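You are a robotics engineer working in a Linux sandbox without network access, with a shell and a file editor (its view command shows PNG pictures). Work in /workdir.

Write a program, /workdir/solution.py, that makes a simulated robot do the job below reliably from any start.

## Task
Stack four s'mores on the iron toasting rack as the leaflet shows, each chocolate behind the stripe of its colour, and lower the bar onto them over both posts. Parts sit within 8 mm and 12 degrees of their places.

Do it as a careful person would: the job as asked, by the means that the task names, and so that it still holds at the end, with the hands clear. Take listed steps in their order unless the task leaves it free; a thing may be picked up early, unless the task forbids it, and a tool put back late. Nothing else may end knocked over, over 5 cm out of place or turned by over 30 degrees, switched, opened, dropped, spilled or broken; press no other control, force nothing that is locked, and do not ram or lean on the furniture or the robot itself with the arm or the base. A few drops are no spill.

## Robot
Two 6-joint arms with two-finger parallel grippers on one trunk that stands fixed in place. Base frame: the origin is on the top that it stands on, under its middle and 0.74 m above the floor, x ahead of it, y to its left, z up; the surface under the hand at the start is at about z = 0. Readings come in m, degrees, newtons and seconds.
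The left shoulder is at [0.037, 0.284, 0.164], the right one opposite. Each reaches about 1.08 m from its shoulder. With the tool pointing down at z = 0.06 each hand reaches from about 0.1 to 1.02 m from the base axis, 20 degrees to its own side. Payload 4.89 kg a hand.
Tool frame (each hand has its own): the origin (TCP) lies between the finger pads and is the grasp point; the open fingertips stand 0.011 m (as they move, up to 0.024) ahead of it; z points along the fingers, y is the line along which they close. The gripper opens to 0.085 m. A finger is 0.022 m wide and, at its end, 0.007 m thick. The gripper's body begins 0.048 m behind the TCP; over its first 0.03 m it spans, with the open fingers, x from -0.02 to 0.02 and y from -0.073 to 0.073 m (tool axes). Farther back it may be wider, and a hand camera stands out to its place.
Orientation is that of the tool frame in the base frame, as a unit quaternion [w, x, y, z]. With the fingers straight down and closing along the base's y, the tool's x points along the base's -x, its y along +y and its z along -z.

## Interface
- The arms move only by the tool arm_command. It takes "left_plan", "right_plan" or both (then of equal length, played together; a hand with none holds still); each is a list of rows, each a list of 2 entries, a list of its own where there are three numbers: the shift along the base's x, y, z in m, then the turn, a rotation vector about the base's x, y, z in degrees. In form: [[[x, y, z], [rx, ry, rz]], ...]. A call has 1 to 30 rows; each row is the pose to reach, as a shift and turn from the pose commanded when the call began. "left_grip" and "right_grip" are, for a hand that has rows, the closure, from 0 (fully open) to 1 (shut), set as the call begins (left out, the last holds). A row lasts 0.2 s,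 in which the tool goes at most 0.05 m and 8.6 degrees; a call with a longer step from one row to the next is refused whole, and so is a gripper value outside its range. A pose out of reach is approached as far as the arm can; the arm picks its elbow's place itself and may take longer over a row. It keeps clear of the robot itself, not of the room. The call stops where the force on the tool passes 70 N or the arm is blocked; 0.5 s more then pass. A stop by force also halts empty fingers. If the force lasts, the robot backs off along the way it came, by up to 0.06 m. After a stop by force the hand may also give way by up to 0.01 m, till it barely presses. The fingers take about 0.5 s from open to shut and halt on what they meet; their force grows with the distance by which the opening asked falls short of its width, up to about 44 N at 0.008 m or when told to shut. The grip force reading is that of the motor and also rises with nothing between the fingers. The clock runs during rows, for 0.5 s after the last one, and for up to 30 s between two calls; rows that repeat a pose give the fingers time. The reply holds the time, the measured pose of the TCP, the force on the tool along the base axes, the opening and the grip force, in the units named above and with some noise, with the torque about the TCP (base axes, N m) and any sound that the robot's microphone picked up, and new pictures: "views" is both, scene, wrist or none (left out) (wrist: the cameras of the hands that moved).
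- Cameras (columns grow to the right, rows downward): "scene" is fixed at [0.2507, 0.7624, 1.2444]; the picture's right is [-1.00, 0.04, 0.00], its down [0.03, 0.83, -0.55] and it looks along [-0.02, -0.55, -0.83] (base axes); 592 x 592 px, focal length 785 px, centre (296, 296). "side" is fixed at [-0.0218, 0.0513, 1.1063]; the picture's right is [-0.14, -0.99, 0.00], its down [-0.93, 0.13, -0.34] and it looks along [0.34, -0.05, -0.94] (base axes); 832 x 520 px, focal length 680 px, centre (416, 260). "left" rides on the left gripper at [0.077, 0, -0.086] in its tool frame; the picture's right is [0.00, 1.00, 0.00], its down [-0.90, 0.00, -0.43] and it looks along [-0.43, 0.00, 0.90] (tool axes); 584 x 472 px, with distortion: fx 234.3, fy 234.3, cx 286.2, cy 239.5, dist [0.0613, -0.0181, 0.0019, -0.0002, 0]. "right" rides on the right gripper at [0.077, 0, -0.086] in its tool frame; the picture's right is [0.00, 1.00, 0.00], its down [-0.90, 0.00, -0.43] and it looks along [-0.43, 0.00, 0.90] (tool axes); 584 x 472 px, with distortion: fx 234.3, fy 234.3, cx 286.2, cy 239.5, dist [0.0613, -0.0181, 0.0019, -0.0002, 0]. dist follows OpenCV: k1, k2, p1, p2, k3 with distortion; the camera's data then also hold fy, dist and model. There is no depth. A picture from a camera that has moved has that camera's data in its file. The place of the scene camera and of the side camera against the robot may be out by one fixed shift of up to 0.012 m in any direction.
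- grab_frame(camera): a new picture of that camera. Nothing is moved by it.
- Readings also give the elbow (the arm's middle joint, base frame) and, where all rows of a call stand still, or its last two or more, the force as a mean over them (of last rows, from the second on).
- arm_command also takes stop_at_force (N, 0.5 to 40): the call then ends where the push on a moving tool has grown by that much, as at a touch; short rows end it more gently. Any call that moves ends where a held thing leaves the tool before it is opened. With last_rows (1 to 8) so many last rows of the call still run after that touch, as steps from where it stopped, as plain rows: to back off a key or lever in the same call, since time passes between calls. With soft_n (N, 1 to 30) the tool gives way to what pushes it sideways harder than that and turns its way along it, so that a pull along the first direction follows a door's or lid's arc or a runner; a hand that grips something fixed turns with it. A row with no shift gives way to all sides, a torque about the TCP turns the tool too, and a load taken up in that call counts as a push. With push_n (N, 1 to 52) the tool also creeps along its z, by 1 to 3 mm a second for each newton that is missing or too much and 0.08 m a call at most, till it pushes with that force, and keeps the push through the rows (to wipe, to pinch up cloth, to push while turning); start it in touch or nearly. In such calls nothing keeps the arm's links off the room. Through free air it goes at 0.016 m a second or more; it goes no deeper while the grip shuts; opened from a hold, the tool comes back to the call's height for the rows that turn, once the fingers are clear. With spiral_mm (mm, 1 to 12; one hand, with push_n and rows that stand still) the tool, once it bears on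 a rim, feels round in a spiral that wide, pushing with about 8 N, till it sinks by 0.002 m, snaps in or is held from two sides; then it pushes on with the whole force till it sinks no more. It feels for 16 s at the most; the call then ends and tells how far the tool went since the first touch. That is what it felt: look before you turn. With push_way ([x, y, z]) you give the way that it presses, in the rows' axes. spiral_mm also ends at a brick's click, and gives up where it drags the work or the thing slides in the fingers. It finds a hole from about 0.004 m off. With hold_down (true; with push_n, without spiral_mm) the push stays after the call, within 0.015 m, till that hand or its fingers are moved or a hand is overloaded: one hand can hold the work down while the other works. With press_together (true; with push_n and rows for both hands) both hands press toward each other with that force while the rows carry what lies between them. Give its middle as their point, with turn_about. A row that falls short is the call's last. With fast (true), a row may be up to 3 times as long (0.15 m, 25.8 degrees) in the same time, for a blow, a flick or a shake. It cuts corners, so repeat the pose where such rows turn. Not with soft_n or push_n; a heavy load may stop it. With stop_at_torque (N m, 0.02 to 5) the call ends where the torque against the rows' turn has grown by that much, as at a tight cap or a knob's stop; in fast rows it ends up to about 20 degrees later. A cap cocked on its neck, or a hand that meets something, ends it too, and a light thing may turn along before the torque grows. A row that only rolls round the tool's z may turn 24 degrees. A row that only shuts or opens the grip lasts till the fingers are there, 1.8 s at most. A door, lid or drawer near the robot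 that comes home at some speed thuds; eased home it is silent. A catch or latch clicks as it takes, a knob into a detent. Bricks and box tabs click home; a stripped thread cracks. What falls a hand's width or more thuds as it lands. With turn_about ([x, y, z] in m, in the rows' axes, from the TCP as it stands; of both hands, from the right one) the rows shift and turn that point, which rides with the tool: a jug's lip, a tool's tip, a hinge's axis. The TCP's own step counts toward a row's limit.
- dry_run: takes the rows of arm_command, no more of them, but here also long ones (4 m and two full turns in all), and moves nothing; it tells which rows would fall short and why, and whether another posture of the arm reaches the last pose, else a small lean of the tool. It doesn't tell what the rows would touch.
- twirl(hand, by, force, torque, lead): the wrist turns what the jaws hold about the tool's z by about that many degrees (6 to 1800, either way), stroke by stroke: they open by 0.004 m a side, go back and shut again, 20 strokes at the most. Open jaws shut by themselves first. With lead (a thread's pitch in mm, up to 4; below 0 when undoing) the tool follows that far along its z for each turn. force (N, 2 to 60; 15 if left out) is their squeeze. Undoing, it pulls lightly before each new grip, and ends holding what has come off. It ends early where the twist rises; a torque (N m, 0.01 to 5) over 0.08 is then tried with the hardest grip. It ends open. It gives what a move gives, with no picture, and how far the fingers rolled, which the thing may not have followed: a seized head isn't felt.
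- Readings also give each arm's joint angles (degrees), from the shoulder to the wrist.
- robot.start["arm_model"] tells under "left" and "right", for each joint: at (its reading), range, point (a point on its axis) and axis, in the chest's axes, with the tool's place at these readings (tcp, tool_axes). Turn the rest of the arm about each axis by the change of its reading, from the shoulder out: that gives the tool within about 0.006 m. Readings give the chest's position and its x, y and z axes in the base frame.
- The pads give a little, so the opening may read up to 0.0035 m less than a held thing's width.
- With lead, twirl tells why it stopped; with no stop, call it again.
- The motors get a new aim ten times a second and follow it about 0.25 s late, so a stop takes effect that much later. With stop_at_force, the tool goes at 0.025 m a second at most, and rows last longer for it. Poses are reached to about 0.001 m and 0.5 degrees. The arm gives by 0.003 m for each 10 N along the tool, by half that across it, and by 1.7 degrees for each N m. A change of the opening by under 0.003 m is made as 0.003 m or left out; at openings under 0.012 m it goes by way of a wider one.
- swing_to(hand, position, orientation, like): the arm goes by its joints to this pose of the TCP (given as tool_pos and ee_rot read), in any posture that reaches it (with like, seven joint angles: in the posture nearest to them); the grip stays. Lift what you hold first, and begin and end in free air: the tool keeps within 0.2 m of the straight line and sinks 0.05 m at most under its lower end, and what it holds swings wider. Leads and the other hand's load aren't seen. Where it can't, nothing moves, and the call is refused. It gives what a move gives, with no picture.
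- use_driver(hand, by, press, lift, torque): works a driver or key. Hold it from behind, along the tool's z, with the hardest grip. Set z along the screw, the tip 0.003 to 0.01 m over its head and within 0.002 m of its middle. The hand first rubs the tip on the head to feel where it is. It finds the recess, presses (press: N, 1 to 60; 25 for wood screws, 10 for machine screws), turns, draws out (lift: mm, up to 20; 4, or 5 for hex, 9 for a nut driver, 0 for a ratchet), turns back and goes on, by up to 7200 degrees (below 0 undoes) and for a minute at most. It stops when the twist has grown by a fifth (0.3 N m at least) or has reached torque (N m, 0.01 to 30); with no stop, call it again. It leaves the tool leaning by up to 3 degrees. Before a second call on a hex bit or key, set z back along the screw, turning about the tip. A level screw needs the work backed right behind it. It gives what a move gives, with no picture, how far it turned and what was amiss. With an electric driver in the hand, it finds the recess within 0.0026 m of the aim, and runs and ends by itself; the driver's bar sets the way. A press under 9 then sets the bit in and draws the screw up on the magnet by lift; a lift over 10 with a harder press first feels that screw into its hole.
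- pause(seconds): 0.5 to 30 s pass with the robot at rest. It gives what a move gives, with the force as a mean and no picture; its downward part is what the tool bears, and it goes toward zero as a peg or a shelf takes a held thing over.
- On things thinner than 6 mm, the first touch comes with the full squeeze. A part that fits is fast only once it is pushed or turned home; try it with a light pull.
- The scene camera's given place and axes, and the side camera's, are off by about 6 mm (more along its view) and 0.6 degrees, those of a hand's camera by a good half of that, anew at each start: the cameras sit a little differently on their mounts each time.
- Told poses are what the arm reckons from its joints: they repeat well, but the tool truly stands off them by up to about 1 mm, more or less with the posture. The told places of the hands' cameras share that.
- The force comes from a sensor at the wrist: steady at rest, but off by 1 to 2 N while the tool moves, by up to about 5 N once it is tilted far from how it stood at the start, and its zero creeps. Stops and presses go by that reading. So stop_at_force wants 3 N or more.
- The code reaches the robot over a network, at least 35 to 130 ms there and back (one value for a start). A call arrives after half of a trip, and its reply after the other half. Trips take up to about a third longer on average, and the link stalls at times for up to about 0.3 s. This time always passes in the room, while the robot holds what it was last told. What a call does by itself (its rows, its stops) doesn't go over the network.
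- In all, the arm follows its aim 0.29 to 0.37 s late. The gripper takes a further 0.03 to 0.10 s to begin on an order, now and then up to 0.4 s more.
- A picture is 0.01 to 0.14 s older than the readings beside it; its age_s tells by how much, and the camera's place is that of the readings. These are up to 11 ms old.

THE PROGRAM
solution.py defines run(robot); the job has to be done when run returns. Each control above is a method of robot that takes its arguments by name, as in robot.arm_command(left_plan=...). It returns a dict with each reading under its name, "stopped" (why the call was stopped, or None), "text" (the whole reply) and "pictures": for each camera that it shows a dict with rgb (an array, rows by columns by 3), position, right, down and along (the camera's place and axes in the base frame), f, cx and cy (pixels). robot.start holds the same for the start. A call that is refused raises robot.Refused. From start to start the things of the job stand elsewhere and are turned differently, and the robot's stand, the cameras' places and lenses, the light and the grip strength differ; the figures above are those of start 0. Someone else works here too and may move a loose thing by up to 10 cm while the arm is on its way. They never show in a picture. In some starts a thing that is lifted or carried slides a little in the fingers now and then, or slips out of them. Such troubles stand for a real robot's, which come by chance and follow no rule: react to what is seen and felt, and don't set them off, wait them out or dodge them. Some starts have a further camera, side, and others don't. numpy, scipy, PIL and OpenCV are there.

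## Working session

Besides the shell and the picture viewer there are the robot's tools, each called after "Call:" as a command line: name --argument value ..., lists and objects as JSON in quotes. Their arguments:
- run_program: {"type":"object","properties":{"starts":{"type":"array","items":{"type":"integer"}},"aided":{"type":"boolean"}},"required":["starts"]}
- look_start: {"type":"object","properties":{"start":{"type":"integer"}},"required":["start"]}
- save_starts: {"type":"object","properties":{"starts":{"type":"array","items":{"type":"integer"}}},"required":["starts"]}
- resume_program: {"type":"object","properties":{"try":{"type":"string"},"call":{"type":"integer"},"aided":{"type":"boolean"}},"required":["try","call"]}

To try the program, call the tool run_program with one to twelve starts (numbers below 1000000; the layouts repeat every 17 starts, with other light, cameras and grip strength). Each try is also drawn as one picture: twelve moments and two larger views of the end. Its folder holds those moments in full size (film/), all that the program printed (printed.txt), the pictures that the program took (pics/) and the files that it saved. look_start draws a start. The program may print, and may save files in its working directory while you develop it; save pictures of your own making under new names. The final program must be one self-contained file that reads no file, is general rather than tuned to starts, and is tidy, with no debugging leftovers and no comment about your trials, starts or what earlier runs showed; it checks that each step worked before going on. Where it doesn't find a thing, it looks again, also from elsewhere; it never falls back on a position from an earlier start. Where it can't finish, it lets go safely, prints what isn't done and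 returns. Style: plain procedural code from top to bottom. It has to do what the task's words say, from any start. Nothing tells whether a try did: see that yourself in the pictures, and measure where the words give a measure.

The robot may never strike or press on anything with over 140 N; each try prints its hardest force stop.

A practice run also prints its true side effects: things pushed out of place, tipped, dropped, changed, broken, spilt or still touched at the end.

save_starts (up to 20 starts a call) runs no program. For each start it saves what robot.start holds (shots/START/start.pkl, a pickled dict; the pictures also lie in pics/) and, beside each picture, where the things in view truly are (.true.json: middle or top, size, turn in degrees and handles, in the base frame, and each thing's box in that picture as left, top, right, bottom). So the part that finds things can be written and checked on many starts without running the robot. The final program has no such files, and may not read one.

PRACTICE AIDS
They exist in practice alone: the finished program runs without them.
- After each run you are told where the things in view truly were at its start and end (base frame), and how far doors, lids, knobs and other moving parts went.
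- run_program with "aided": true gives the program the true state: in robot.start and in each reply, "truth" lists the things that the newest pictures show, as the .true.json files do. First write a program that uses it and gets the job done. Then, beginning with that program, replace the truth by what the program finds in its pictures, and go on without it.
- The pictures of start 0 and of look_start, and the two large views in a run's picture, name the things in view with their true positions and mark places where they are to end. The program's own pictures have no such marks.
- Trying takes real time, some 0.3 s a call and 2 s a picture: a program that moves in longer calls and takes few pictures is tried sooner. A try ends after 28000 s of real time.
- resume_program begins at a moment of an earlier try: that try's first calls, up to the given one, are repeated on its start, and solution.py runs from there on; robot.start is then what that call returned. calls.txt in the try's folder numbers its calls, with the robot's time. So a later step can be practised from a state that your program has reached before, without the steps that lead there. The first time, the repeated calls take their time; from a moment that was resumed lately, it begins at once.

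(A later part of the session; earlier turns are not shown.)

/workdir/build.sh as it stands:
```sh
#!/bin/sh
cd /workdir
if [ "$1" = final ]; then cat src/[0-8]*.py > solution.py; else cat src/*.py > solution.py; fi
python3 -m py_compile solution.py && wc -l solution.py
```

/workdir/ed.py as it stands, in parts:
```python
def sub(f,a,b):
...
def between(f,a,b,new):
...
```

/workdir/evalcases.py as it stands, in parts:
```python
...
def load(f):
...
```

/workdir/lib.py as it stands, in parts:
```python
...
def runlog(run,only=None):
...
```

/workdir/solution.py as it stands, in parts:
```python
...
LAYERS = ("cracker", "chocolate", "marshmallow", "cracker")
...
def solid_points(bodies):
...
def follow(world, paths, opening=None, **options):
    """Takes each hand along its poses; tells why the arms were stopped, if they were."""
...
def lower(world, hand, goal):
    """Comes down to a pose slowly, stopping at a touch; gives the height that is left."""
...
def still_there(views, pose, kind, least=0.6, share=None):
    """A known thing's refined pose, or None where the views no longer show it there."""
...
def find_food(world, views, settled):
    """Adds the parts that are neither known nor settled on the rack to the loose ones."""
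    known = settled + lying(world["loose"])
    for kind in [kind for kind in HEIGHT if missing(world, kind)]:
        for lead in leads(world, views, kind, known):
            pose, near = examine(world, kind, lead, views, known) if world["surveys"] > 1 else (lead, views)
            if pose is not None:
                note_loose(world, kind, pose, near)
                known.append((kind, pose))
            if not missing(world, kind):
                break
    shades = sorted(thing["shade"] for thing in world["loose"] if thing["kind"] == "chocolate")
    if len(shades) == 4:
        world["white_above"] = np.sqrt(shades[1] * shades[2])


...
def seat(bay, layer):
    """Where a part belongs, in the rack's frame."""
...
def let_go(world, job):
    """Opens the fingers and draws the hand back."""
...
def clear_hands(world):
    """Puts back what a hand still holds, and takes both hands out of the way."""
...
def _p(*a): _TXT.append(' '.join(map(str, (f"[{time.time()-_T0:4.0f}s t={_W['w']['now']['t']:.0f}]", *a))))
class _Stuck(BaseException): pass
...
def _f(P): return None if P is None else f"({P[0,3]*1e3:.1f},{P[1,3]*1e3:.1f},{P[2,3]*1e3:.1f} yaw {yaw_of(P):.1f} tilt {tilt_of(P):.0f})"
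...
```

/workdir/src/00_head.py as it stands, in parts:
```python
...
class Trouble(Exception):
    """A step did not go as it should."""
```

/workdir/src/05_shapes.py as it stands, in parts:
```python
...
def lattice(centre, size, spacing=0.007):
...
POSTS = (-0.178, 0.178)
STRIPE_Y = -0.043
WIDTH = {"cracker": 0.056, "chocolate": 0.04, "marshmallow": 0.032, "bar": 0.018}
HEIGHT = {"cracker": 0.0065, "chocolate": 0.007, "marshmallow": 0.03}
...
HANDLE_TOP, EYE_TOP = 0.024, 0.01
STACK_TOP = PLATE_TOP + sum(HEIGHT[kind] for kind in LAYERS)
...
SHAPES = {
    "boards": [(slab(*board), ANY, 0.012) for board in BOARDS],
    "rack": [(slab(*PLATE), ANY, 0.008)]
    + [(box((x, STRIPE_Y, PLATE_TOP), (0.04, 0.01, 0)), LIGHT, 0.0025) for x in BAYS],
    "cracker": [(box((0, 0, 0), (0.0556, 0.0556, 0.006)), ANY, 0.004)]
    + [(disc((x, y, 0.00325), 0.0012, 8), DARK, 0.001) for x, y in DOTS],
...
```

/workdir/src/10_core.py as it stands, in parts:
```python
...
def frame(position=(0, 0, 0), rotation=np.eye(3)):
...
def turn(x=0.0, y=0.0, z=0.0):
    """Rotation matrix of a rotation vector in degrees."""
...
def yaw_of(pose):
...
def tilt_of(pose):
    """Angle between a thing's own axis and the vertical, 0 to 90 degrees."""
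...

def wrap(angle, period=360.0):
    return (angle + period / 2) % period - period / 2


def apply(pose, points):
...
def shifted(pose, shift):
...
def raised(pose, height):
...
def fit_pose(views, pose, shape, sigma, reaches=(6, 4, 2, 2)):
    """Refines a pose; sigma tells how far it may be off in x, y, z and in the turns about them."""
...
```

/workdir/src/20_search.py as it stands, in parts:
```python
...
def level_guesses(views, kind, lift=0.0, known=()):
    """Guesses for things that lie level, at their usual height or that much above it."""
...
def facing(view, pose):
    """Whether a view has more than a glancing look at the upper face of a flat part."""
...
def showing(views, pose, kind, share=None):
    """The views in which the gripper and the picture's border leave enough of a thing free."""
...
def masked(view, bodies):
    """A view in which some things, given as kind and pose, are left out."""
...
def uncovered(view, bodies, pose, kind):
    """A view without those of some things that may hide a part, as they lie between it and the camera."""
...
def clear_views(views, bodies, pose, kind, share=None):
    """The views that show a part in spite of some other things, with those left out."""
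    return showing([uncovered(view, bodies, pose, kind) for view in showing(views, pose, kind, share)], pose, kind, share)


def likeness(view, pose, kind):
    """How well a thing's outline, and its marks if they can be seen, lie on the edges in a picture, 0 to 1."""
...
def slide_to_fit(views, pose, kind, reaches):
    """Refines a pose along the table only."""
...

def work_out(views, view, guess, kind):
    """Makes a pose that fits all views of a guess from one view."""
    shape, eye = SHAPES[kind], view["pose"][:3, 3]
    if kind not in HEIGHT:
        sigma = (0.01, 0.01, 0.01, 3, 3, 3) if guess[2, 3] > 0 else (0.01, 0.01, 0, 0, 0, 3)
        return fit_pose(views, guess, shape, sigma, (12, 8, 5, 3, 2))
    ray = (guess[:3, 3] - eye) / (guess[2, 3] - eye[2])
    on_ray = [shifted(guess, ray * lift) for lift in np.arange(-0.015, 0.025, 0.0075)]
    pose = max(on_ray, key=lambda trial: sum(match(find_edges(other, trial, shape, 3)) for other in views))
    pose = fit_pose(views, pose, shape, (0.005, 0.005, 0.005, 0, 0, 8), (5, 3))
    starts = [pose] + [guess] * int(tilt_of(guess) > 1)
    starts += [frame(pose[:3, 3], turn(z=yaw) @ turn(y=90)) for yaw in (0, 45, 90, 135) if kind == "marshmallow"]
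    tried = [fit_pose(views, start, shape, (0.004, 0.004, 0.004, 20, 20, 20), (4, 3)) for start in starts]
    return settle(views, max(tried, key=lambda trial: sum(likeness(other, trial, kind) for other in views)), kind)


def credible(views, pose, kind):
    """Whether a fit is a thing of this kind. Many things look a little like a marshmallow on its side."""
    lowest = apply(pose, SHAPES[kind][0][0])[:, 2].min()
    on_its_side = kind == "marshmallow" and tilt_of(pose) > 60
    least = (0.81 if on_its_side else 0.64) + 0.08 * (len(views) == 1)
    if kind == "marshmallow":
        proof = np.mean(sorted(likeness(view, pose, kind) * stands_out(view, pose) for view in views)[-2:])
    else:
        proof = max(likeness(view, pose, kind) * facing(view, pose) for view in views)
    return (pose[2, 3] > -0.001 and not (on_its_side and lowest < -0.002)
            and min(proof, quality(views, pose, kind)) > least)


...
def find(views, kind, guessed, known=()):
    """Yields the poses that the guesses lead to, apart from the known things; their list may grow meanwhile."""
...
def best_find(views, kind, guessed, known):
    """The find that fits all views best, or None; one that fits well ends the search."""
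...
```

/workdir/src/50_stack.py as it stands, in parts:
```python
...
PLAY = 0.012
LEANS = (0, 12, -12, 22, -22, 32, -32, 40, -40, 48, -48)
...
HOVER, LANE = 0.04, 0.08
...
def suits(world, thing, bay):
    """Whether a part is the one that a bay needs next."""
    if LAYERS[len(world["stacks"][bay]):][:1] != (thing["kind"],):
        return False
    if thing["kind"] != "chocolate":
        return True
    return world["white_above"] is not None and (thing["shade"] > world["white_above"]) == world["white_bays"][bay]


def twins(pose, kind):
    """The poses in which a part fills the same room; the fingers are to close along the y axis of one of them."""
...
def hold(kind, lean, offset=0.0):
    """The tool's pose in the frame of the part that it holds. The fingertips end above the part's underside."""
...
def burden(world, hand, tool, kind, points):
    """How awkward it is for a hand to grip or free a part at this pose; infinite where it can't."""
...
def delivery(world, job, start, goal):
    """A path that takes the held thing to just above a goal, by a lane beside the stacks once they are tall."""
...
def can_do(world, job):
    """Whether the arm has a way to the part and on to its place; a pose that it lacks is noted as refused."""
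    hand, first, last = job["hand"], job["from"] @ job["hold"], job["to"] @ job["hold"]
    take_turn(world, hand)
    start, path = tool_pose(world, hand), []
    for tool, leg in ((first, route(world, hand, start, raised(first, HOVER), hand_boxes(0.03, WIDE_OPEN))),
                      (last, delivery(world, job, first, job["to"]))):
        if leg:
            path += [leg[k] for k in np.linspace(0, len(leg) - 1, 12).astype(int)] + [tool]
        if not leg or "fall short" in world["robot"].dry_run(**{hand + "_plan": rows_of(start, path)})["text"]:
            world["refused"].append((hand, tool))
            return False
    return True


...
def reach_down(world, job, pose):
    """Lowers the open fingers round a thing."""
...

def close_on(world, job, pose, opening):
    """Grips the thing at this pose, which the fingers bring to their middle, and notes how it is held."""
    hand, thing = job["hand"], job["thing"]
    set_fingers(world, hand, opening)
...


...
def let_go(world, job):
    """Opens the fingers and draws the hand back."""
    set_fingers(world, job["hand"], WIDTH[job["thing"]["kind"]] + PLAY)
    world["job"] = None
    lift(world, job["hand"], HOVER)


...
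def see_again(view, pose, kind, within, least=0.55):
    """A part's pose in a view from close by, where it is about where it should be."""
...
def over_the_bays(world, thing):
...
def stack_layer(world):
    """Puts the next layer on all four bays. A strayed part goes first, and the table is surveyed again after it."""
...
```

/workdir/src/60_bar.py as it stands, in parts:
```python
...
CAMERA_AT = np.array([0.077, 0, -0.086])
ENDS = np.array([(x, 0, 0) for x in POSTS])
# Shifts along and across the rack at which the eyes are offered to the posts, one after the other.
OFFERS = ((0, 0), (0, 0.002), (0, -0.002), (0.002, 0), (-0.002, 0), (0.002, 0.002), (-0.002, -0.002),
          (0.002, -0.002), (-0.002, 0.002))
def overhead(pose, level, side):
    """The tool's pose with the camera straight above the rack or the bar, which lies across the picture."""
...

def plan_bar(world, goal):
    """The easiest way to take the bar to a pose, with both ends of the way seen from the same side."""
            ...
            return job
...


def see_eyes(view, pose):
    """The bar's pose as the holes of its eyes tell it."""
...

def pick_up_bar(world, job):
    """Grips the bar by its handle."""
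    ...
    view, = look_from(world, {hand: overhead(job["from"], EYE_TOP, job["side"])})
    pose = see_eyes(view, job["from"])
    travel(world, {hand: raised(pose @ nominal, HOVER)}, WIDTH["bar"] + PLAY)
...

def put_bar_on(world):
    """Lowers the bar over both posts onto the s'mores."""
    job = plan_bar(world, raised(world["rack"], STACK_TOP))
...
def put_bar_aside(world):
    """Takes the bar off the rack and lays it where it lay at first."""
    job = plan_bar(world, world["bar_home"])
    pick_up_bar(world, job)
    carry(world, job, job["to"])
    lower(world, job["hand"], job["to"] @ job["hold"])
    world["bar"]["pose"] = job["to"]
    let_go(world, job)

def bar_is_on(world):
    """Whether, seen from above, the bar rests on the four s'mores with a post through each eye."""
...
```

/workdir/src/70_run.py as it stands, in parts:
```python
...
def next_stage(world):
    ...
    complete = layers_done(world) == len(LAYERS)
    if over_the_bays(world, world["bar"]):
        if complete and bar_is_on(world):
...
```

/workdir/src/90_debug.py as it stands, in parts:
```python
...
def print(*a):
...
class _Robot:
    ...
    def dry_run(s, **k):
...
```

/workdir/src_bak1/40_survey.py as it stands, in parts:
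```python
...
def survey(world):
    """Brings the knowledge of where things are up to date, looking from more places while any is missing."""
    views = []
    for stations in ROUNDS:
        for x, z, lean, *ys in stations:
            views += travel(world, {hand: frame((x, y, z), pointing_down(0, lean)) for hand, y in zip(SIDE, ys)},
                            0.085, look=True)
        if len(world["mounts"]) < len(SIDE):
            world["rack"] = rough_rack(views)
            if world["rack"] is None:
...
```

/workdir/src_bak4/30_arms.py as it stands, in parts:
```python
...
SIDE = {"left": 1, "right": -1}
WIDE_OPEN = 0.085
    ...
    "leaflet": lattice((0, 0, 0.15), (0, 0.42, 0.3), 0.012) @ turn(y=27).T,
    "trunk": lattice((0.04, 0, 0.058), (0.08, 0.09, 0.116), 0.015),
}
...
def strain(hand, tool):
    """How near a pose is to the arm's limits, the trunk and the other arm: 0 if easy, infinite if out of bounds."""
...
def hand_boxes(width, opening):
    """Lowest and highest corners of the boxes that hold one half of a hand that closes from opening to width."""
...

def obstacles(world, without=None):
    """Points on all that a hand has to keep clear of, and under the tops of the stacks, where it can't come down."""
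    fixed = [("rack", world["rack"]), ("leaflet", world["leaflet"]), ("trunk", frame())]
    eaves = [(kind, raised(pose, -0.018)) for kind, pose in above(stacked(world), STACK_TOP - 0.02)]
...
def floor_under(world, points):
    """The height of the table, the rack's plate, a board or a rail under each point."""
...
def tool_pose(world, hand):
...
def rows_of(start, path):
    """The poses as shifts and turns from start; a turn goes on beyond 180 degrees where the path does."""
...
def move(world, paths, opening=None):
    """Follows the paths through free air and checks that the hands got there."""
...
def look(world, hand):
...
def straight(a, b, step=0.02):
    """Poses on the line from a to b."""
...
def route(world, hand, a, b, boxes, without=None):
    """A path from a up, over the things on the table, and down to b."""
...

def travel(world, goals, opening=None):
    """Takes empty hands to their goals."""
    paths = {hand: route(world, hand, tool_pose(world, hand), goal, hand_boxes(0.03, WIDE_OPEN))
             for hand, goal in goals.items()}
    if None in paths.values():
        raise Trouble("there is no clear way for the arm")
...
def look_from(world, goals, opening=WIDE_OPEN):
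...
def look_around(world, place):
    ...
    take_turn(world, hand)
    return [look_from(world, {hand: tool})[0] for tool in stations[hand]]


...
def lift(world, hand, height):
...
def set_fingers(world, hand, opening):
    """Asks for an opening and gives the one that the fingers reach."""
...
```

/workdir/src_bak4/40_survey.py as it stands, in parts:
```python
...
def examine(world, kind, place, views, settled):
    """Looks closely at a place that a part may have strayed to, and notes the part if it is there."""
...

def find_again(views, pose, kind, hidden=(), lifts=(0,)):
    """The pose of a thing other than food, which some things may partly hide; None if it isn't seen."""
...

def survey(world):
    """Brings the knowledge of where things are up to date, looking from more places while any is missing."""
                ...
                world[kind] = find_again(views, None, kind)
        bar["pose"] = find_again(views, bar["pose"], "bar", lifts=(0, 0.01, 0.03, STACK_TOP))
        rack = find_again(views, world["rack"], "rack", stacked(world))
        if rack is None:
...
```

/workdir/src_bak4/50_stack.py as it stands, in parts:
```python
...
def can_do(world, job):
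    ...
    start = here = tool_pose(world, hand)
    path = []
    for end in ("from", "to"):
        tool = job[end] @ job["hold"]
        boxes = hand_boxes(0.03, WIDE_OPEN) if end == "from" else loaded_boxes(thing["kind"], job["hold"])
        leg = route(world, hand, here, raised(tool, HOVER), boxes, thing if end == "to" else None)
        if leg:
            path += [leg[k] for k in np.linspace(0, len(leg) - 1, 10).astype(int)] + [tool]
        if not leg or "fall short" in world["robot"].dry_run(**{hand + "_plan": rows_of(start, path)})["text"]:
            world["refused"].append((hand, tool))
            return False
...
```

View /workdir/v/a.png

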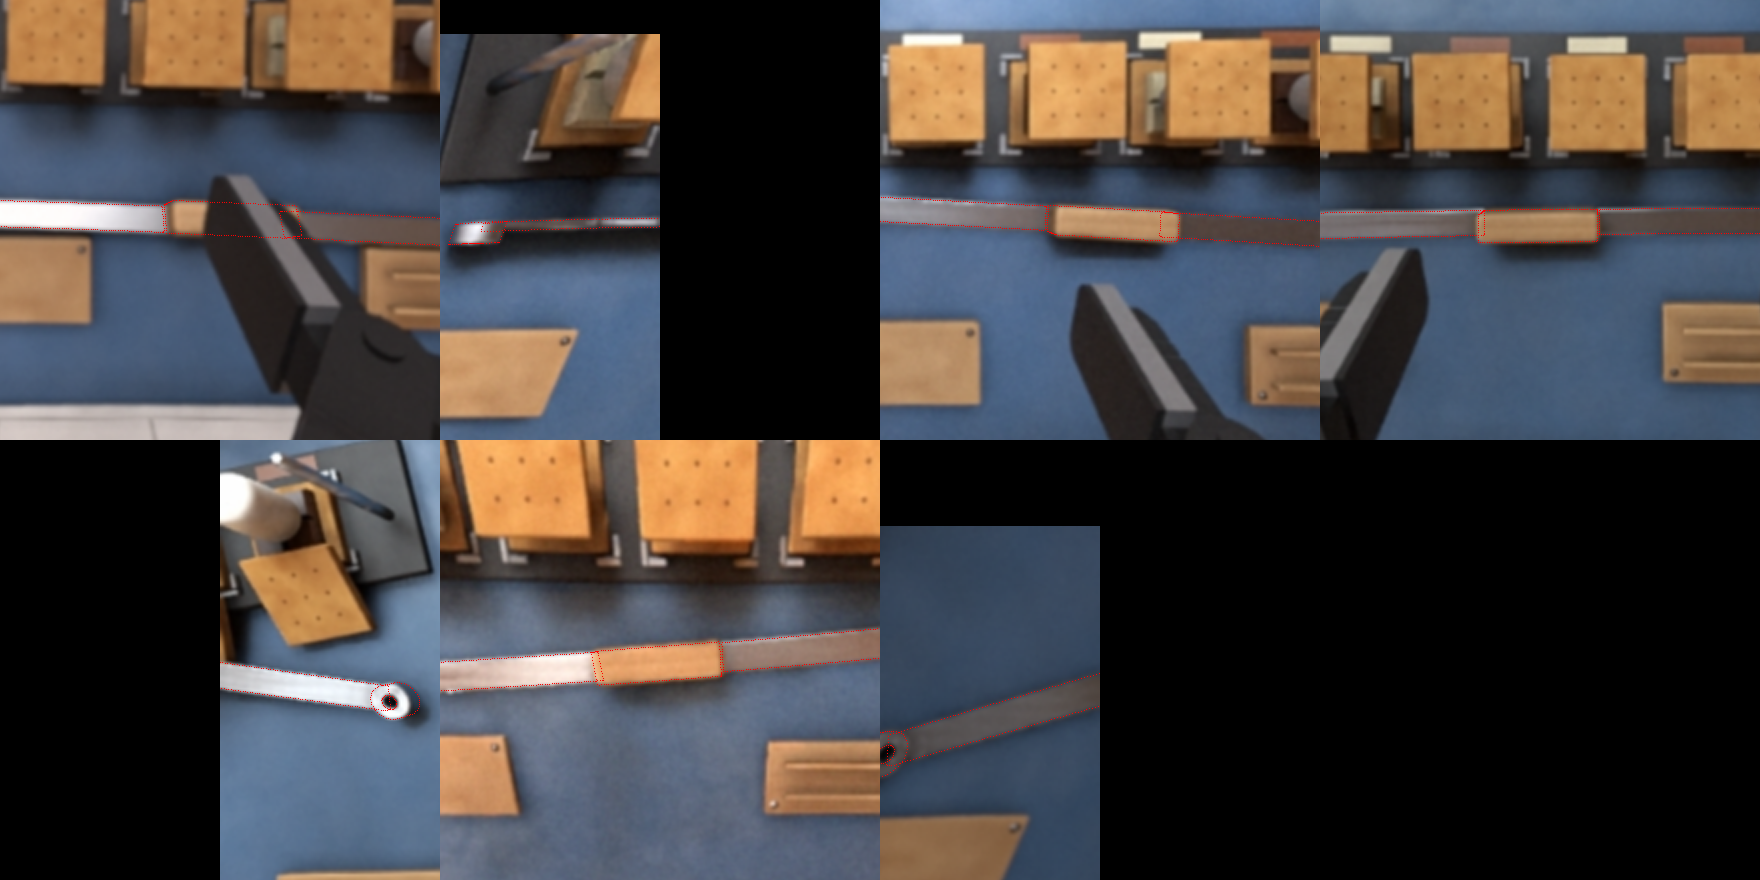

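```bash
cd /workdir; cp -r src src_bak5; cat > /tmp/a.py <<'E'
from lib import *
def rolled(angle):
    middle = np.array([0, 0, 0.012])
    return frame(middle - turn(x=angle) @ middle, turn(x=angle))
out=[]
for f in sorted(glob.glob('runs/02[1-4]*/log.pkl')):
    run=f.split('/')[1]
    L,w=pickle.load(open(f,'rb'))
    if w.get('bar_home') is None: continue
    idx=[i for i,e in enumerate(L) if abs(e['tool'][2,3]-0.25)<0.003 and e['hand']=='left' and e['tool'][1,3]>0.38 and tilt_of(e['tool'])<2]
    r=[]
    for i0 in (idx[0],idx[min(4,len(idx)-1)]):
        V,w=runlog(run,only=lambda i,e: i0<=i<i0+8); V=[v for v in V if v]
        p=still_there(V,w['bar_home'],'bar',0.6,0.15)
        if p is None: continue
        S=showing(V,p,'bar')
        T=[fit_pose(S,p@rolled(a),SHAPES['bar'],(0.005,0.005,0.005,15,15,3),(8,5,3,2)) for a in (0,90,-90)]
        q=[np.mean([likeness(v,t,'bar') for v in S]) for t in T]
        e=apply(T[0],ENDS)[:,2]*1e3
        r.append((abs(e).max(),abs(np.degrees(np.arctan2(T[0][2,1],T[0][2,2]))),q[0],q[0]-max(q[1:])))
    out+=r
out=np.array(out); print(len(out)); print(np.percentile(out,[0,5,50,95,100],axis=0))
E
time python3 - < /tmp/a.py
```

```text
48
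[[0.1  0.04 0.76 0.14]
 [0.23 0.12 0.78 0.17]
 [0.96 0.85 0.83 0.24]
 [3.84 2.22 0.86 0.31]
 [7.17 2.39 0.87 0.34]]
real	2m24.942s
user	1m56.191s
sys	0m14.007s
```

```bash
cd /workdir; cat > /tmp/a.py <<'E'
from ed import *
# ---- poses of the bar
sub('src/05_shapes.py','STRIPE_Y = -0.043\n','ENDS = np.array([(x, 0, 0) for x in POSTS])\nSTRIPE_Y = -0.043\n')
sub('src/60_bar.py','ENDS = np.array([(x, 0, 0) for x in POSTS])\n','')
sub('src/10_core.py','''def wrap(angle''','''def roll_of(pose):
    return np.degrees(np.arctan2(pose[2, 1], pose[2, 2]))


def rolled(angle):
    """A roll of the bar about the middle of its handle."""
    middle = np.array([0, 0, HANDLE_TOP / 2])
    return frame(middle - turn(x=angle) @ middle, turn(x=angle))


def wrap(angle''')
sub('src/20_search.py','''def work_out(views''','''def on_table(pose):
    return frame((*pose[:2, 3], 0), turn(z=yaw_of(pose)))


def settle_bar(views, pose):
    """Fits the bar upright and on either side; where it lies level on the table, it is held to that."""
    tried = [fit_pose(views, pose @ rolled(angle), SHAPES["bar"], (0.005, 0.005, 0.005, 15, 15, 3), (8, 5, 3, 2))
             for angle in (0, 90, -90)]
    pose = max(tried, key=lambda trial: sum(likeness(view, trial, "bar") for view in views))
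    if tilt_of(pose) < 8 and apply(pose, ENDS)[:, 2].max() < 0.012:
        return slide_to_fit(views, on_table(pose), "bar", (3, 2))
    return pose


def work_out(views''')
sub('src/20_search.py','''        return fit_pose(views, guess, shape, sigma, (12, 8, 5, 3, 2))
''','''        pose = fit_pose(views, guess, shape, sigma, (12, 8, 5, 3, 2))
        return settle_bar(views, pose) if kind == "bar" else pose
''')
sub('src/20_search.py','''max(likeness(view, pose, kind) * facing(view, pose) for view in views)''','''max(likeness(view, pose, kind) * (kind == "bar" or facing(view, pose)) for view in views)''')
sub('src/20_search.py','''    return showing([uncovered(view, bodies, pose, kind) for view in showing(views, pose, kind, share)], pose, kind, share)
''','''    views = [uncovered(view, bodies, pose, kind) for view in showing(views, pose, kind, share)]
    return showing(views, pose, kind, share)
''')
between('src/40_survey.py','def find_again(','def survey(','''def find_again(views, pose, kind, hidden=()):
    """The pose of a thing that stands on the table, and that some things may partly hide; None if it isn't seen."""
    pose = still_there([masked(view, hidden) for view in views], pose, kind, 0.6, 0.15)
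    return next(find(views, kind, level_guesses(views, kind)), None) if pose is None else pose


def find_bar(world, views):
    """Notes the pose of the bar, which may have come to lie on other things, and where it lay at first."""
    pose = still_there(views, world["bar"]["pose"], "bar", 0.78, 0.15)
    if pose is None:
        guessed = [guess for lift in (0, 0.012, 0.03, STACK_TOP) for guess in level_guesses(views, "bar", lift)]
        pose = best_find(views, "bar", guessed, ())
    if pose is not None and world["bar_home"] is None:
        world["bar_home"] = on_table(pose)
    world["bar"]["pose"] = pose


''')
sub('src/40_survey.py','''        bar["pose"] = find_again(views, bar["pose"], "bar", lifts=(0, 0.01, 0.03, STACK_TOP))
''','''        find_bar(world, views)
''')
# ---- the wall
sub('src/30_arms.py','''    "trunk": lattice''','''    "wall": lattice((0, 0, 0.3), (0, 1.6, 0.6), 0.04),
    "trunk": lattice''')
sub('src/30_arms.py','''def obstacles(world, without=None):''','''def wall(world):
    """The pose of the nearest wall that there may be: just behind the leaflet's stand."""
    return frame((0.2 + (0.5 if world["leaflet"] is None else world["leaflet"][0, 3]), 0, 0))


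def obstacles(world, without=None):''')
sub('src/30_arms.py','''("leaflet", world["leaflet"]), ("trunk", frame())]''','''("leaflet", world["leaflet"]), ("wall", wall(world)), ("trunk", frame())]''')
sub('src/40_survey.py','''            pose, near = examine(''','''            if lead[0, 3] > wall(world)[0, 3] - 0.06:
                continue
            pose, near = examine(''')
# ---- stations are tried dry first
sub('src/30_arms.py','''def travel(world''','''def thinned(path):
    return [path[k] for k in np.linspace(0, len(path) - 1, 12).astype(int)]


def passable(world, hand, path):
    """Whether an arm could follow some poses from where it stands."""
    rows = rows_of(tool_pose(world, hand), path)
    return "fall short" not in world["robot"].dry_run(**{hand + "_plan": rows})["text"]


def open_route(world, hand, goal):
    return route(world, hand, tool_pose(world, hand), goal, hand_boxes(0.03, WIDE_OPEN))


def travel(world''')
sub('src/30_arms.py','''    paths = {hand: route(world, hand, tool_pose(world, hand), goal, hand_boxes(0.03, WIDE_OPEN))
             for hand, goal in goals.items()}
''','''    paths = {hand: open_route(world, hand, goal) for hand, goal in goals.items()}
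''')
sub('src/30_arms.py','''    return [look_from(world, {hand: tool})[0] for tool in stations[hand]]
''','''    views = []
    for tool in stations[hand]:
        path = open_route(world, hand, tool)
        if path and passable(world, hand, thinned(path)):
            views += look_from(world, {hand: tool})
    return views
''')
between('src/50_stack.py','    start, path = tool_pose(world, hand), []','    return True\n\n\n# ------','''    path = []
    for tool, leg in ((first, open_route(world, hand, raised(first, HOVER))),
                      (last, delivery(world, job, first, job["to"]))):
        if leg:
            path += thinned(leg) + [tool]
        if not leg or not passable(world, hand, path):
            world["refused"].append((hand, tool))
            return False
''')
# ---- letting go along the pads
sub('src/50_stack.py','''    """Opens the fingers and draws the hand back."""
    set_fingers(world, job["hand"], WIDTH[job["thing"]["kind"]] + PLAY)
    world["job"] = None
    lift(world, job["hand"], HOVER)
''','''    """Opens the fingers and draws the hand up along its pads."""
    set_fingers(world, job["hand"], WIDTH[job["thing"]["kind"]] + PLAY)
    world["job"], tool = None, tool_pose(world, job["hand"])
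    away = (0, 0, 1) - tool[2, 1] * tool[:3, 1]
    move(world, {job["hand"]: straight(tool, shifted(tool, HOVER * away), 0.01)})
''')
# ---- the bar
between('src/60_bar.py','def plan_bar(','def see_eyes(','''def lies_flat(world):
    """Whether the bar lies upright on the bare table."""
    pose = world["bar"]["pose"]
    return np.allclose(pose, on_table(pose)) and not floor_under(world, apply(pose, np.linspace(*ENDS, 30))).any()


def plan_bar(world, goal):
    """The easiest way to take the bar to a pose. From its side, it is brought to where it tips upright."""
    bar, points, jobs = world["bar"], obstacles(world, world["bar"]), []
    for twin, end, heel in product(twins(bar["pose"], "bar"), twins(goal, "bar"), (0, 12, -12)):
        start, roll = twin @ rolled(heel - roll_of(twin)), roll_of(twin)
        if abs(roll) > 50:
            end = raised(end @ rolled(-40 * np.sign(roll)), 0.008)
        for hand, lean, rise in product(SIDE, LEANS[:5], (0, 0.008)):
            grip = raised(hold("bar", lean), rise)
            cost = sum(burden(world, hand, pose @ grip, "bar", points) for pose in (start, end))
            cost += 400 * rise + abs(heel) / 3 + 10 * (start[:3, 0] @ end[:3, 0] < 0)
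            jobs += [{"thing": bar, "hand": hand, "hold": grip, "from": start, "to": end, "bay": None, "side": side,
                      "roll": roll - heel,
                      "cost": cost + sum(strain(hand, overhead(pose, EYE_TOP, side)) for pose in (start, end))}
                     for side in (90, -90)]
    for job in sorted(jobs, key=lambda job: job["cost"]):
        if job["cost"] < np.inf and can_do(world, job):
            return job
    world["blocked"].clear()
    raise Trouble("neither arm can carry the bar")


''')
between('src/60_bar.py','    pose = see_eyes(view, job["from"])','    close_on(','''    seen = see_eyes(view, job["from"] @ rolled(job["roll"]))
    pose = seen @ rolled(-job["roll"])
    travel(world, {hand: raised(pose @ nominal, HOVER)}, WIDTH["bar"] + PLAY + 0.008 * (abs(job["roll"]) > 8))
    see_again(look(world, hand), seen, "bar", 0.004)
    reach_down(world, job, pose)
    see_again(look(world, hand), seen, "bar", 0.004, 0.45)
''')
sub('src/60_bar.py','''    """Takes the bar off the rack and lays it where it lay at first."""
    job = plan_bar(world, world["bar_home"])
    pick_up_bar(world, job)
''','''    """Lays the bar where it lay at first."""
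    job = plan_bar(world, world["bar_home"])
    pick_up_bar(world, job)
    lift(world, job["hand"], 0.03)
''')
sub('src/60_bar.py','''    world["bar"]["pose"] = job["to"]
''','''    world["bar"]["pose"] = world["bar_home"]
''')
between('src/70_run.py','    if over_the_bays(world, world["bar"]):','    put_bar_on(world)\n','''    in_the_way = over_the_bays(world, world["bar"])
    if not complete and not in_the_way:
        stack_layer(world)
        return False
    if world["bar"]["pose"] is None:
        raise Trouble("the bar is not to be seen")
    if complete and in_the_way and bar_is_on(world):
        return True
    if in_the_way or not lies_flat(world):
        put_bar_aside(world)
        return False
''')
E
python3 - < /tmp/a.py; ./build.sh final; sed -n '/^def next_stage/,/^def run/p' src/70_run.py; sed -n '/^def can_do/,/^# ----/p' src/50_stack.py
```

```text
1658 solution.py
def next_stage(world):
    """Surveys the table and does the stage that is due; tells whether the job is done."""
    survey(world)
    for thing in sorted(world["loose"], key=lambda thing: thing["pose"][2, 3]):
        accept(world, thing)
    complete = layers_done(world) == len(LAYERS)
    if over_the_bays(world, world["bar"]):
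        if complete and bar_is_on(world):
            return True
        put_bar_aside(world)
        return False
    if world["bar_home"] is None:
        world["bar_home"] = world["bar"]["pose"]
    if not complete:
        stack_layer(world)
        return False
    put_bar_on(world)
    return bar_is_on(world)


def run(robot):
def can_do(world, job):
    """Whether the arm has a way to the part and on to its place; a pose that it lacks is noted as refused."""
    hand, first, last = job["hand"], job["from"] @ job["hold"], job["to"] @ job["hold"]
    take_turn(world, hand)
    start, path = tool_pose(world, hand), []
    for tool, leg in ((first, route(world, hand, start, raised(first, HOVER), hand_boxes(0.03, WIDE_OPEN))),
                      (last, delivery(world, job, first, job["to"]))):
        if leg:
            path += [leg[k] for k in np.linspace(0, len(leg) - 1, 12).astype(int)] + [tool]
        if not leg or "fall short" in world["robot"].dry_run(**{hand + "_plan": rows_of(start, path)})["text"]:
            world["refused"].append((hand, tool))
            return False
    return True


# ---------------------------------------------------------------- taking and leaving thingsTraceback (most recent call last):
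  File "<stdin>", line 3, in <module>
  File "/workdir/ed.py", line 2, in sub
    p='/workdir/src/'+f; s=open(p).read()
                           ~~~~^^^
FileNotFoundError: [Errno 2] No such file or directory: '/workdir/src/src/05_shapes.py'
```

```bash
cd /workdir; sed -i "s#'src/#'#g" /tmp/a.py; python3 - < /tmp/a.py; ./build.sh final; diff -r src src_bak5 | grep -c '^[<>]'; sed -n '/^def next_stage/,/^def run/p' src/70_run.py; sed -n '/^def can_do/,/^# ----/p' src/50_stack.py; sed -n '/^def pick_up_bar/,/^def bar_off/p' src/60_bar.py; sed -n '/^def survey/,$p' src/40_survey.py
```

```text
1734 solution.py
164
def next_stage(world):
    """Surveys the table and does the stage that is due; tells whether the job is done."""
    survey(world)
    for thing in sorted(world["loose"], key=lambda thing: thing["pose"][2, 3]):
        accept(world, thing)
    complete = layers_done(world) == len(LAYERS)
    in_the_way = over_the_bays(world, world["bar"])
    if not complete and not in_the_way:
        stack_layer(world)
        return False
    if world["bar"]["pose"] is None:
        raise Trouble("the bar is not to be seen")
    if complete and in_the_way and bar_is_on(world):
        return True
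    if in_the_way or not lies_flat(world):
        put_bar_aside(world)
        return False
    put_bar_on(world)
    return bar_is_on(world)


def run(robot):
def can_do(world, job):
    """Whether the arm has a way to the part and on to its place; a pose that it lacks is noted as refused."""
    hand, first, last = job["hand"], job["from"] @ job["hold"], job["to"] @ job["hold"]
    take_turn(world, hand)
    path = []
    for tool, leg in ((first, open_route(world, hand, raised(first, HOVER))),
                      (last, delivery(world, job, first, job["to"]))):
        if leg:
            path += thinned(leg) + [tool]
        if not leg or not passable(world, hand, path):
            world["refused"].append((hand, tool))
            return False
    return True


# ---------------------------------------------------------------- taking and leaving things
def pick_up_bar(world, job):
    """Grips the bar by its handle."""
    hand, nominal = job["hand"], job["hold"]
    view, = look_from(world, {hand: overhead(job["from"], EYE_TOP, job["side"])})
    seen = see_eyes(view, job["from"] @ rolled(job["roll"]))
    pose = seen @ rolled(-job["roll"])
    travel(world, {hand: raised(pose @ nominal, HOVER)}, WIDTH["bar"] + PLAY + 0.008 * (abs(job["roll"]) > 8))
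    see_again(look(world, hand), seen, "bar", 0.004)
    reach_down(world, job, pose)
    see_again(look(world, hand), seen, "bar", 0.004, 0.45)
    close_on(world, job, pose, GRIP["bar"])
    # The flat pads square the handle up, so of its turns in the hand only that about the closing line is left.
    pitch = turn_of(job["hold"][:3, :3] @ nominal[:3, :3].T)[1]
    job["hold"] = frame(job["hold"][:3, 3] * (1, 0, 1), turn(y=pitch) @ nominal[:3, :3])


def bar_off(world, job, goal):
def survey(world):
    """Brings the knowledge of where things are up to date, looking from more places while any is missing."""
    views, rack, bar = [], None, world["bar"]
    dx, dy = 0.015 * turn(z=137 * world["surveys"])[:2, 0] * (world["surveys"] > 0)
    world["surveys"] += 1
    for stations in ROUNDS:
        for x, z, lean, *ys in stations:
            views += look_from(world, {hand: frame((x + dx, y + dy, z), pointing_down(0, lean))
                                       for hand, y in zip(SIDE, ys)})
        if len(world["mounts"]) < len(SIDE):
            world["rack"] = rough_rack(views)
            if world["rack"] is None:
                continue
            for hand in SIDE:
                calibrate(world, hand, views)
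            park(world, "right")
        for kind in ("leaflet", "boards"):
            if world[kind] is None:
                world[kind] = find_again(views, None, kind)
        find_bar(world, views)
        rack = find_again(views, world["rack"], "rack", stacked(world))
        if rack is None:
            continue
        world["rack"] = rack
        if world["white_bays"] is None:
            read_stripes(world, views)
        account_for_food(world, views)
        if not (world["leaflet"] is None or bar["pose"] is None or any(missing(world, kind) for kind in HEIGHT)):
            return
    if rack is None:
        raise Trouble("the rack is not to be seen")
```

```bash
cd /workdir; cat > exp/inject_bar.py <<'E'

# bar recovery test: stacks exist only for planning; the bar is left in awkward ways, one after the other
_obstacles = obstacles
def obstacles(world, without=None):
    fake = [] if world['rack'] is None else [(LAYERS[l], world['rack'] @ seat(b, l)) for b in range(4) for l in range(4)]
    return np.vstack([_obstacles(world, without), solid_points(fake)])
def layers_done(world): return 4
def bar_is_on(world): return False
def put_bar_on(world):
    n = _W['n'] = _W.get('n', -1) + 1
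    job = plan_bar(world, raised(world["rack"], STACK_TOP))
    _p('PLAN for rack: roll', job['roll'], 'cost', job['cost'])
    pick_up_bar(world, job)
    hand, home, rack = job['hand'], world['bar_home'], world['rack']
    home = max(twins(home, 'bar'), key=lambda t: t[:3, 0] @ job['from'][:3, 0])
    out = np.sign(home[0, 1])
    rk = max(twins(rack, 'bar'), key=lambda t: t[:3, 0] @ home[:3, 0])
    order = [0, 1, 2, 3] if _W['w']['robot'].start['pictures']['left']['rgb'].sum() % 2 else [2, 3, 0, 1]
    case = order[n] if n < 4 else 9
    goal = {0: raised(home @ rolled(62 * out), 0.065), 2: raised(home @ rolled(-62 * out), 0.065),
            1: shifted(rk, 0.066 * rk[:3, 1] * np.sign(rk[0, 1])),
            3: frame((world['boards'][0, 3] + 0.106, world['boards'][1, 3], 0.009), turn(z=90 * np.sign(home[1, 0]))), 9: home}[case]
    lift(world, hand, 0.1)
    move(world, {hand: straight(tool_pose(world, hand), raised(goal, 0.04) @ job['hold'], 0.01)})
    lower(world, hand, goal @ job['hold'])
    _p('INJECT case', case, _f(goal))
    world['bar']['pose'] = home
    if case in (0, 2):
        tool = tool_pose(world, hand)
        follow(world, {hand: straight(tool, tool @ frame((0, 0, -0.04)), 0.01)}, 0.05); world['job'] = None
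        lift(world, hand, 0.06)
    else: let_go(world, job)
    if case == 9: clear_hands(world); raise _Stuck()
_LIMIT = 1500
E
./build.sh && cat exp/inject_bar.py >> solution.py; cat > /tmp/a.py <<'E'
import pickle,glob,numpy as np
P=[]
for f in glob.glob('/workdir/shots/*/start.pkl'):
    s=pickle.load(open(f,'rb')); P+=[s['left_tool_pos'],s['right_tool_pos']]
print(len(P),np.min(P,0),np.max(P,0))
E
python3 - < /tmp/a.py
```

```text
1854 solution.py
34 [ 0.3754 -0.2779  0.2519] [0.6091 0.5377 0.3546]
```

Call:
run_program --starts '[148,152,153,155]' --aided true

```text
start 148: the program ran to its end; ended at 348 s after 103 calls; force stops 0; side effects: none; picture: runs/025_start148/film.png
truly, at the start (base frame, m): iron toasting rack middle [0.271, -0.002, 0.038], turned -91.0 degrees; graham cracker middle [0.334, 0.263, 0.018], turned -102.0 degrees; graham cracker middle [0.339, 0.351, 0.018], turned -88.0 degrees; graham cracker middle [0.246, 0.276, 0.018], turned -86.0 degrees; graham cracker middle [0.253, 0.359, 0.018], turned -91.0 degrees; graham cracker middle [0.337, -0.26, 0.018], turned -94.0 degrees; graham cracker middle [0.34, -0.338, 0.018], turned -86.0 degrees; graham cracker middle [0.253, -0.275, 0.018], turned -85.0 degrees; graham cracker middle [0.256, -0.36, 0.018], turned -84.0 degrees; milk chocolate square middle [0.435, 0.12, 0.019], turned -90.0 degrees; white chocolate square middle [0.435, 0.267, 0.019], turned -90.0 degrees; milk chocolate square middle [0.433, 0.183, 0.019], turned -93.0 degrees; white chocolate square middle [0.433, 0.324, 0.019], turned -87.0 degrees; marshmallow middle [0.148, -0.018, 0.015], turned -73.0 degrees; marshmallow middle [0.441, -0.1, 0.023], turned 8.0 degrees; marshmallow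 middle [0.469, 0.038, 0.015], turned -144.0 degrees
truly, at the end (base frame, m): iron toasting rack middle [0.271, -0.002, 0.038], turned -91.0 degrees; graham cracker middle [0.334, 0.263, 0.018], turned -102.0 degrees; graham cracker middle [0.339, 0.351, 0.018], turned -88.0 degrees; graham cracker middle [0.246, 0.276, 0.018], turned -86.0 degrees; graham cracker middle [0.253, 0.359, 0.018], turned -91.0 degrees; graham cracker middle [0.337, -0.26, 0.018], turned -94.0 degrees; graham cracker middle [0.34, -0.338, 0.018], turned -86.0 degrees; graham cracker middle [0.253, -0.275, 0.018], turned -85.0 degrees; graham cracker middle [0.256, -0.36, 0.018], turned -84.0 degrees; milk chocolate square middle [0.435, 0.12, 0.019], turned -90.0 degrees; white chocolate square middle [0.435, 0.267, 0.019], turned -90.0 degrees; milk chocolate square middle [0.433, 0.183, 0.019], turned -93.0 degrees; white chocolate square middle [0.433, 0.324, 0.019], turned -87.0 degrees; marshmallow middle [0.148, -0.018, 0.015], turned -73.0 degrees; marshmallow middle [0.441, -0.1, 0.023], turned 8.0 degrees; marshmallow middle [0.469, 0.038, 0.015], turned -144.0 degrees
clear way for the arm.
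Looking again, as there is no clear way for the arm.
The hands are not clear yet, as there is no clear way for the arm.
Looking again, as there is no clear way for the arm.
The hands are not clear yet, as there is no clear way for the arm.
Looking again, as there is no clear way for the arm.
The hands are not clear yet, as there is no clear way for the arm.
Looking again, as there is no clear way for the arm.
The hands are not clear yet, as there is no clear way for the arm.
Looking again, as there is no clear way for the arm.
The hands are not clear yet, as there is no clear way for the arm.
Looking again, as there is no clear way for the arm.
The hands are not clear yet, as there is no clear way for the arm.
Looking again, as there is no clear way for the arm.
The hands are not clear yet, as there is no clear way for the arm.
Looking again, as there is no clear way for the arm.
The hands are not clear yet, as there is no clear way for the arm.
Looking again, as there is no clear way for the arm.
The hands are not clear yet, as there is no clear way for the arm.
Looking again, as there is no clear way for the arm.
The hands are not clear yet, as there is no clear way for the arm.
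Looking again, as there is no clear way for the arm.
The hands are not clear yet, as there is no clear way for the arm.
Looking again, as there is no clear way for the arm.
The hands are not clear yet, as there is no clear way for the arm.
Looking again, as there is no clear way for the arm.
The hands are not clear yet, as there is no clear way for the arm.
Looking again, as there is no clear way for the arm.
The hands are not clear yet, as there is no clear way for the arm.
Looking again, as there is no clear way for the arm.
The hands are not clear yet, as there is no clear way for the arm.
Looking again, as there is no clear way for the arm.
The hands are not clear yet, as there is no clear way for the arm.
Looking again, as there is no clear way for the arm.
The hands are not clear yet, as there is no clear way for the arm.
Looking again, as there is no clear way for the arm.
The hands are not clear yet, as there is no clear way for the arm.
Looking again, as there is no clear way for the arm.
The hands are not clear yet, as there is no clear way for the arm.
Looking again, as there is no clear way for the arm.
The hands are not clear yet, as there is no clear way for the arm.
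Not done: the bays hold [0, 0, 0, 0] of 4 parts each, and the bar is not on.

start 152: the program ran to its end; ended at 637 s after 201 calls; force stops 0; side effects: none; picture: runs/025_start152/film.png
truly, at the start (base frame, m): iron toasting rack middle [0.277, -0.016, 0.038], turned -88.0 degrees; graham cracker middle [0.344, 0.262, 0.018], turned -93.0 degrees; graham cracker middle [0.336, 0.365, 0.018], turned -87.0 degrees; graham cracker middle [0.262, 0.266, 0.018], turned -86.0 degrees; graham cracker middle [0.252, 0.345, 0.018], turned -86.0 degrees; graham cracker middle [0.341, -0.271, 0.018], turned -92.0 degrees; graham cracker middle [0.341, -0.356, 0.018], turned -83.0 degrees; graham cracker middle [0.255, -0.277, 0.018], turned -87.0 degrees; graham cracker middle [0.252, -0.363, 0.018], turned -87.0 degrees; milk chocolate square middle [0.435, 0.12, 0.019], turned -90.0 degrees; white chocolate square middle [0.436, 0.253, 0.019], turned -84.0 degrees; milk chocolate square middle [0.435, 0.193, 0.019], turned -90.0 degrees; white chocolate square middle [0.435, 0.34, 0.019], turned -90.0 degrees; marshmallow middle [0.128, -0.071, 0.015], turned -124.0 degrees; marshmallow middle [0.43, -0.029, 0.015], turned 33.0 degrees; marshmallow middle [0.527, -0.05, 0.015], turned -118.0 degrees
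truly, at the end (base frame, m): iron toasting rack middle [0.277, -0.016, 0.038], turned -88.0 degrees; graham cracker middle [0.344, 0.262, 0.018], turned -93.0 degrees; graham cracker middle [0.336, 0.365, 0.018], turned -87.0 degrees; graham cracker middle [0.262, 0.266, 0.018], turned -86.0 degrees; graham cracker middle [0.252, 0.345, 0.018], turned -86.0 degrees; graham cracker middle [0.341, -0.271, 0.018], turned -92.0 degrees; graham cracker middle [0.341, -0.356, 0.018], turned -83.0 degrees; graham cracker middle [0.255, -0.277, 0.018], turned -87.0 degrees; graham cracker middle [0.252, -0.363, 0.018], turned -87.0 degrees; milk chocolate square middle [0.435, 0.12, 0.019], turned -90.0 degrees; white chocolate square middle [0.436, 0.253, 0.019], turned -84.0 degrees; milk chocolate square middle [0.438, 0.194, 0.019], turned -90.0 degrees; white chocolate square middle [0.435, 0.34, 0.019], turned -90.0 degrees; marshmallow middle [0.128, -0.071, 0.015], turned -124.0 degrees; marshmallow middle [0.457, -0.029, 0.015], turned 37.0 degrees; marshmallow middle [0.527, -0.05, 0.015], turned -118.0 degrees
Looking again, as the bar is not where it was.
Looking again, as the bar is not where it was.
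STUCK [0, 0, 0, 0]

start 153: the program ran to its end; ended at 167 s after 43 calls; force stops 0; side effects: none; picture: runs/025_start153/film.png
truly, at the start (base frame, m): iron toasting rack middle [0.254, -0.007, 0.038], turned -90.0 degrees; graham cracker middle [0.341, 0.271, 0.018], turned -92.0 degrees; graham cracker middle [0.338, 0.362, 0.018], turned -94.0 degrees; graham cracker middle [0.26, 0.283, 0.018], turned -88.0 degrees; graham cracker middle [0.261, 0.372, 0.018], turned -94.0 degrees; graham cracker middle [0.34, -0.267, 0.018], turned -84.0 degrees; graham cracker middle [0.337, -0.372, 0.018], turned -88.0 degrees; graham cracker middle [0.253, -0.28, 0.018], turned -93.0 degrees; graham cracker middle [0.255, -0.362, 0.018], turned -88.0 degrees; milk chocolate square middle [0.435, 0.12, 0.019], turned -90.0 degrees; white chocolate square middle [0.432, 0.28, 0.019], turned -89.0 degrees; milk chocolate square middle [0.435, 0.193, 0.019], turned -90.0 degrees; white chocolate square middle [0.433, 0.336, 0.019], turned -87.0 degrees; marshmallow middle [0.158, -0.08, 0.015], turned 146.0 degrees; marshmallow middle [0.438, -0.06, 0.015], turned -95.0 degrees; marshmallow middle [0.53, -0.433, 0.015], turned 53.0 degrees
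truly, at the end (base frame, m): iron toasting rack middle [0.254, -0.007, 0.038], turned -90.0 degrees; graham cracker middle [0.341, 0.271, 0.018], turned -92.0 degrees; graham cracker middle [0.338, 0.362, 0.018], turned -94.0 degrees; graham cracker middle [0.26, 0.283, 0.018], turned -88.0 degrees; graham cracker middle [0.261, 0.372, 0.018], turned -94.0 degrees; graham cracker middle [0.34, -0.267, 0.018], turned -84.0 degrees; graham cracker middle [0.337, -0.372, 0.018], turned -88.0 degrees; graham cracker middle [0.253, -0.28, 0.018], turned -93.0 degrees; graham cracker middle [0.255, -0.362, 0.018], turned -88.0 degrees; milk chocolate square middle [0.435, 0.12, 0.019], turned -90.0 degrees; white chocolate square middle [0.432, 0.28, 0.019], turned -89.0 degrees; milk chocolate square middle [0.435, 0.193, 0.019], turned -90.0 degrees; white chocolate square middle [0.433, 0.336, 0.019], turned -87.0 degrees; marshmallow middle [0.158, -0.08, 0.015], turned 146.0 degrees; marshmallow middle [0.438, -0.06, 0.015], turned -95.0 degrees; marshmallow middle [0.53, -0.433, 0.015], turned 53.0 degrees
clear way for the arm.
Looking again, as there is no clear way for the arm.
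The hands are not clear yet, as there is no clear way for the arm.
Looking again, as there is no clear way for the arm.
The hands are not clear yet, as there is no clear way for the arm.
Looking again, as there is no clear way for the arm.
The hands are not clear yet, as there is no clear way for the arm.
Looking again, as there is no clear way for the arm.
The hands are not clear yet, as there is no clear way for the arm.
Looking again, as there is no clear way for the arm.
The hands are not clear yet, as there is no clear way for the arm.
Looking again, as there is no clear way for the arm.
The hands are not clear yet, as there is no clear way for the arm.
Looking again, as there is no clear way for the arm.
The hands are not clear yet, as there is no clear way for the arm.
Looking again, as there is no clear way for the arm.
The hands are not clear yet, as there is no clear way for the arm.
Looking again, as there is no clear way for the arm.
The hands are not clear yet, as there is no clear way for the arm.
Looking again, as there is no clear way for the arm.
The hands are not clear yet, as there is no clear way for the arm.
Looking again, as there is no clear way for the arm.
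The hands are not clear yet, as there is no clear way for the arm.
Looking again, as there is no clear way for the arm.
The hands are not clear yet, as there is no clear way for the arm.
Looking again, as there is no clear way for the arm.
The hands are not clear yet, as there is no clear way for the arm.
Looking again, as there is no clear way for the arm.
The hands are not clear yet, as there is no clear way for the arm.
Looking again, as there is no clear way for the arm.
The hands are not clear yet, as there is no clear way for the arm.
Looking again, as there is no clear way for the arm.
The hands are not clear yet, as there is no clear way for the arm.
Looking again, as there is no clear way for the arm.
The hands are not clear yet, as there is no clear way for the arm.
Looking again, as there is no clear way for the arm.
The hands are not clear yet, as there is no clear way for the arm.
Looking again, as there is no clear way for the arm.
The hands are not clear yet, as there is no clear way for the arm.
Looking again, as there is no clear way for the arm.
The hands are not clear yet, as there is no clear way for the arm.
Not done: the bays hold [0, 0, 0, 0] of 4 parts each, and the bar is not on.

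start 155: the program ran to its end; ended at 657 s after 217 calls; force stops 0; side effects: none; picture: runs/025_start155/film.png
truly, at the start (base frame, m): iron toasting rack middle [0.27, 0.1, 0.038], turned -90.0 degrees; graham cracker middle [0.347, 0.363, 0.018], turned -94.0 degrees; graham cracker middle [0.339, 0.461, 0.018], turned -104.0 degrees; graham cracker middle [0.252, 0.371, 0.018], turned -106.0 degrees; graham cracker middle [0.257, 0.449, 0.018], turned -91.0 degrees; graham cracker middle [0.334, -0.166, 0.018], turned -94.0 degrees; graham cracker middle [0.342, -0.262, 0.018], turned -97.0 degrees; graham cracker middle [0.246, -0.167, 0.018], turned -87.0 degrees; graham cracker middle [0.253, -0.259, 0.018], turned -91.0 degrees; milk chocolate square middle [0.434, 0.237, 0.019], turned -87.0 degrees; white chocolate square middle [0.433, 0.352, 0.019], turned -94.0 degrees; milk chocolate square middle [0.435, 0.294, 0.019], turned -90.0 degrees; white chocolate square middle [0.436, 0.412, 0.019], turned -91.0 degrees; marshmallow middle [0.476, -0.002, 0.019], turned 17.0 degrees; marshmallow middle [0.149, -0.064, 0.015], turned 167.0 degrees; marshmallow middle [0.069, -0.205, 0.015], turned -129.0 degrees
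truly, at the end (base frame, m): iron toasting rack middle [0.27, 0.1, 0.038], turned -90.0 degrees; graham cracker middle [0.347, 0.363, 0.018], turned -94.0 degrees; graham cracker middle [0.339, 0.461, 0.018], turned -104.0 degrees; graham cracker middle [0.252, 0.371, 0.018], turned -106.0 degrees; graham cracker middle [0.257, 0.449, 0.018], turned -91.0 degrees; graham cracker middle [0.334, -0.166, 0.018], turned -94.0 degrees; graham cracker middle [0.342, -0.262, 0.018], turned -97.0 degrees; graham cracker middle [0.246, -0.167, 0.018], turned -87.0 degrees; graham cracker middle [0.253, -0.259, 0.018], turned -91.0 degrees; milk chocolate square middle [0.434, 0.237, 0.019], turned -87.0 degrees; white chocolate square middle [0.433, 0.352, 0.019], turned -94.0 degrees; milk chocolate square middle [0.435, 0.294, 0.019], turned -90.0 degrees; white chocolate square middle [0.436, 0.412, 0.019], turned -91.0 degrees; marshmallow middle [0.476, -0.002, 0.019], turned 17.0 degrees; marshmallow middle [0.149, -0.064, 0.015], turned 167.0 degrees; marshmallow middle [0.069, -0.205, 0.015], turned -129.0 degrees
The hands are not clear yet, as there is no clear way for the arm.
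Looking again, as the bar is not where it was.
Looking again, as the bar is not where it was.
Looking again, as the bar is not where it was.
STUCK [0, 0, 0, 0]
```

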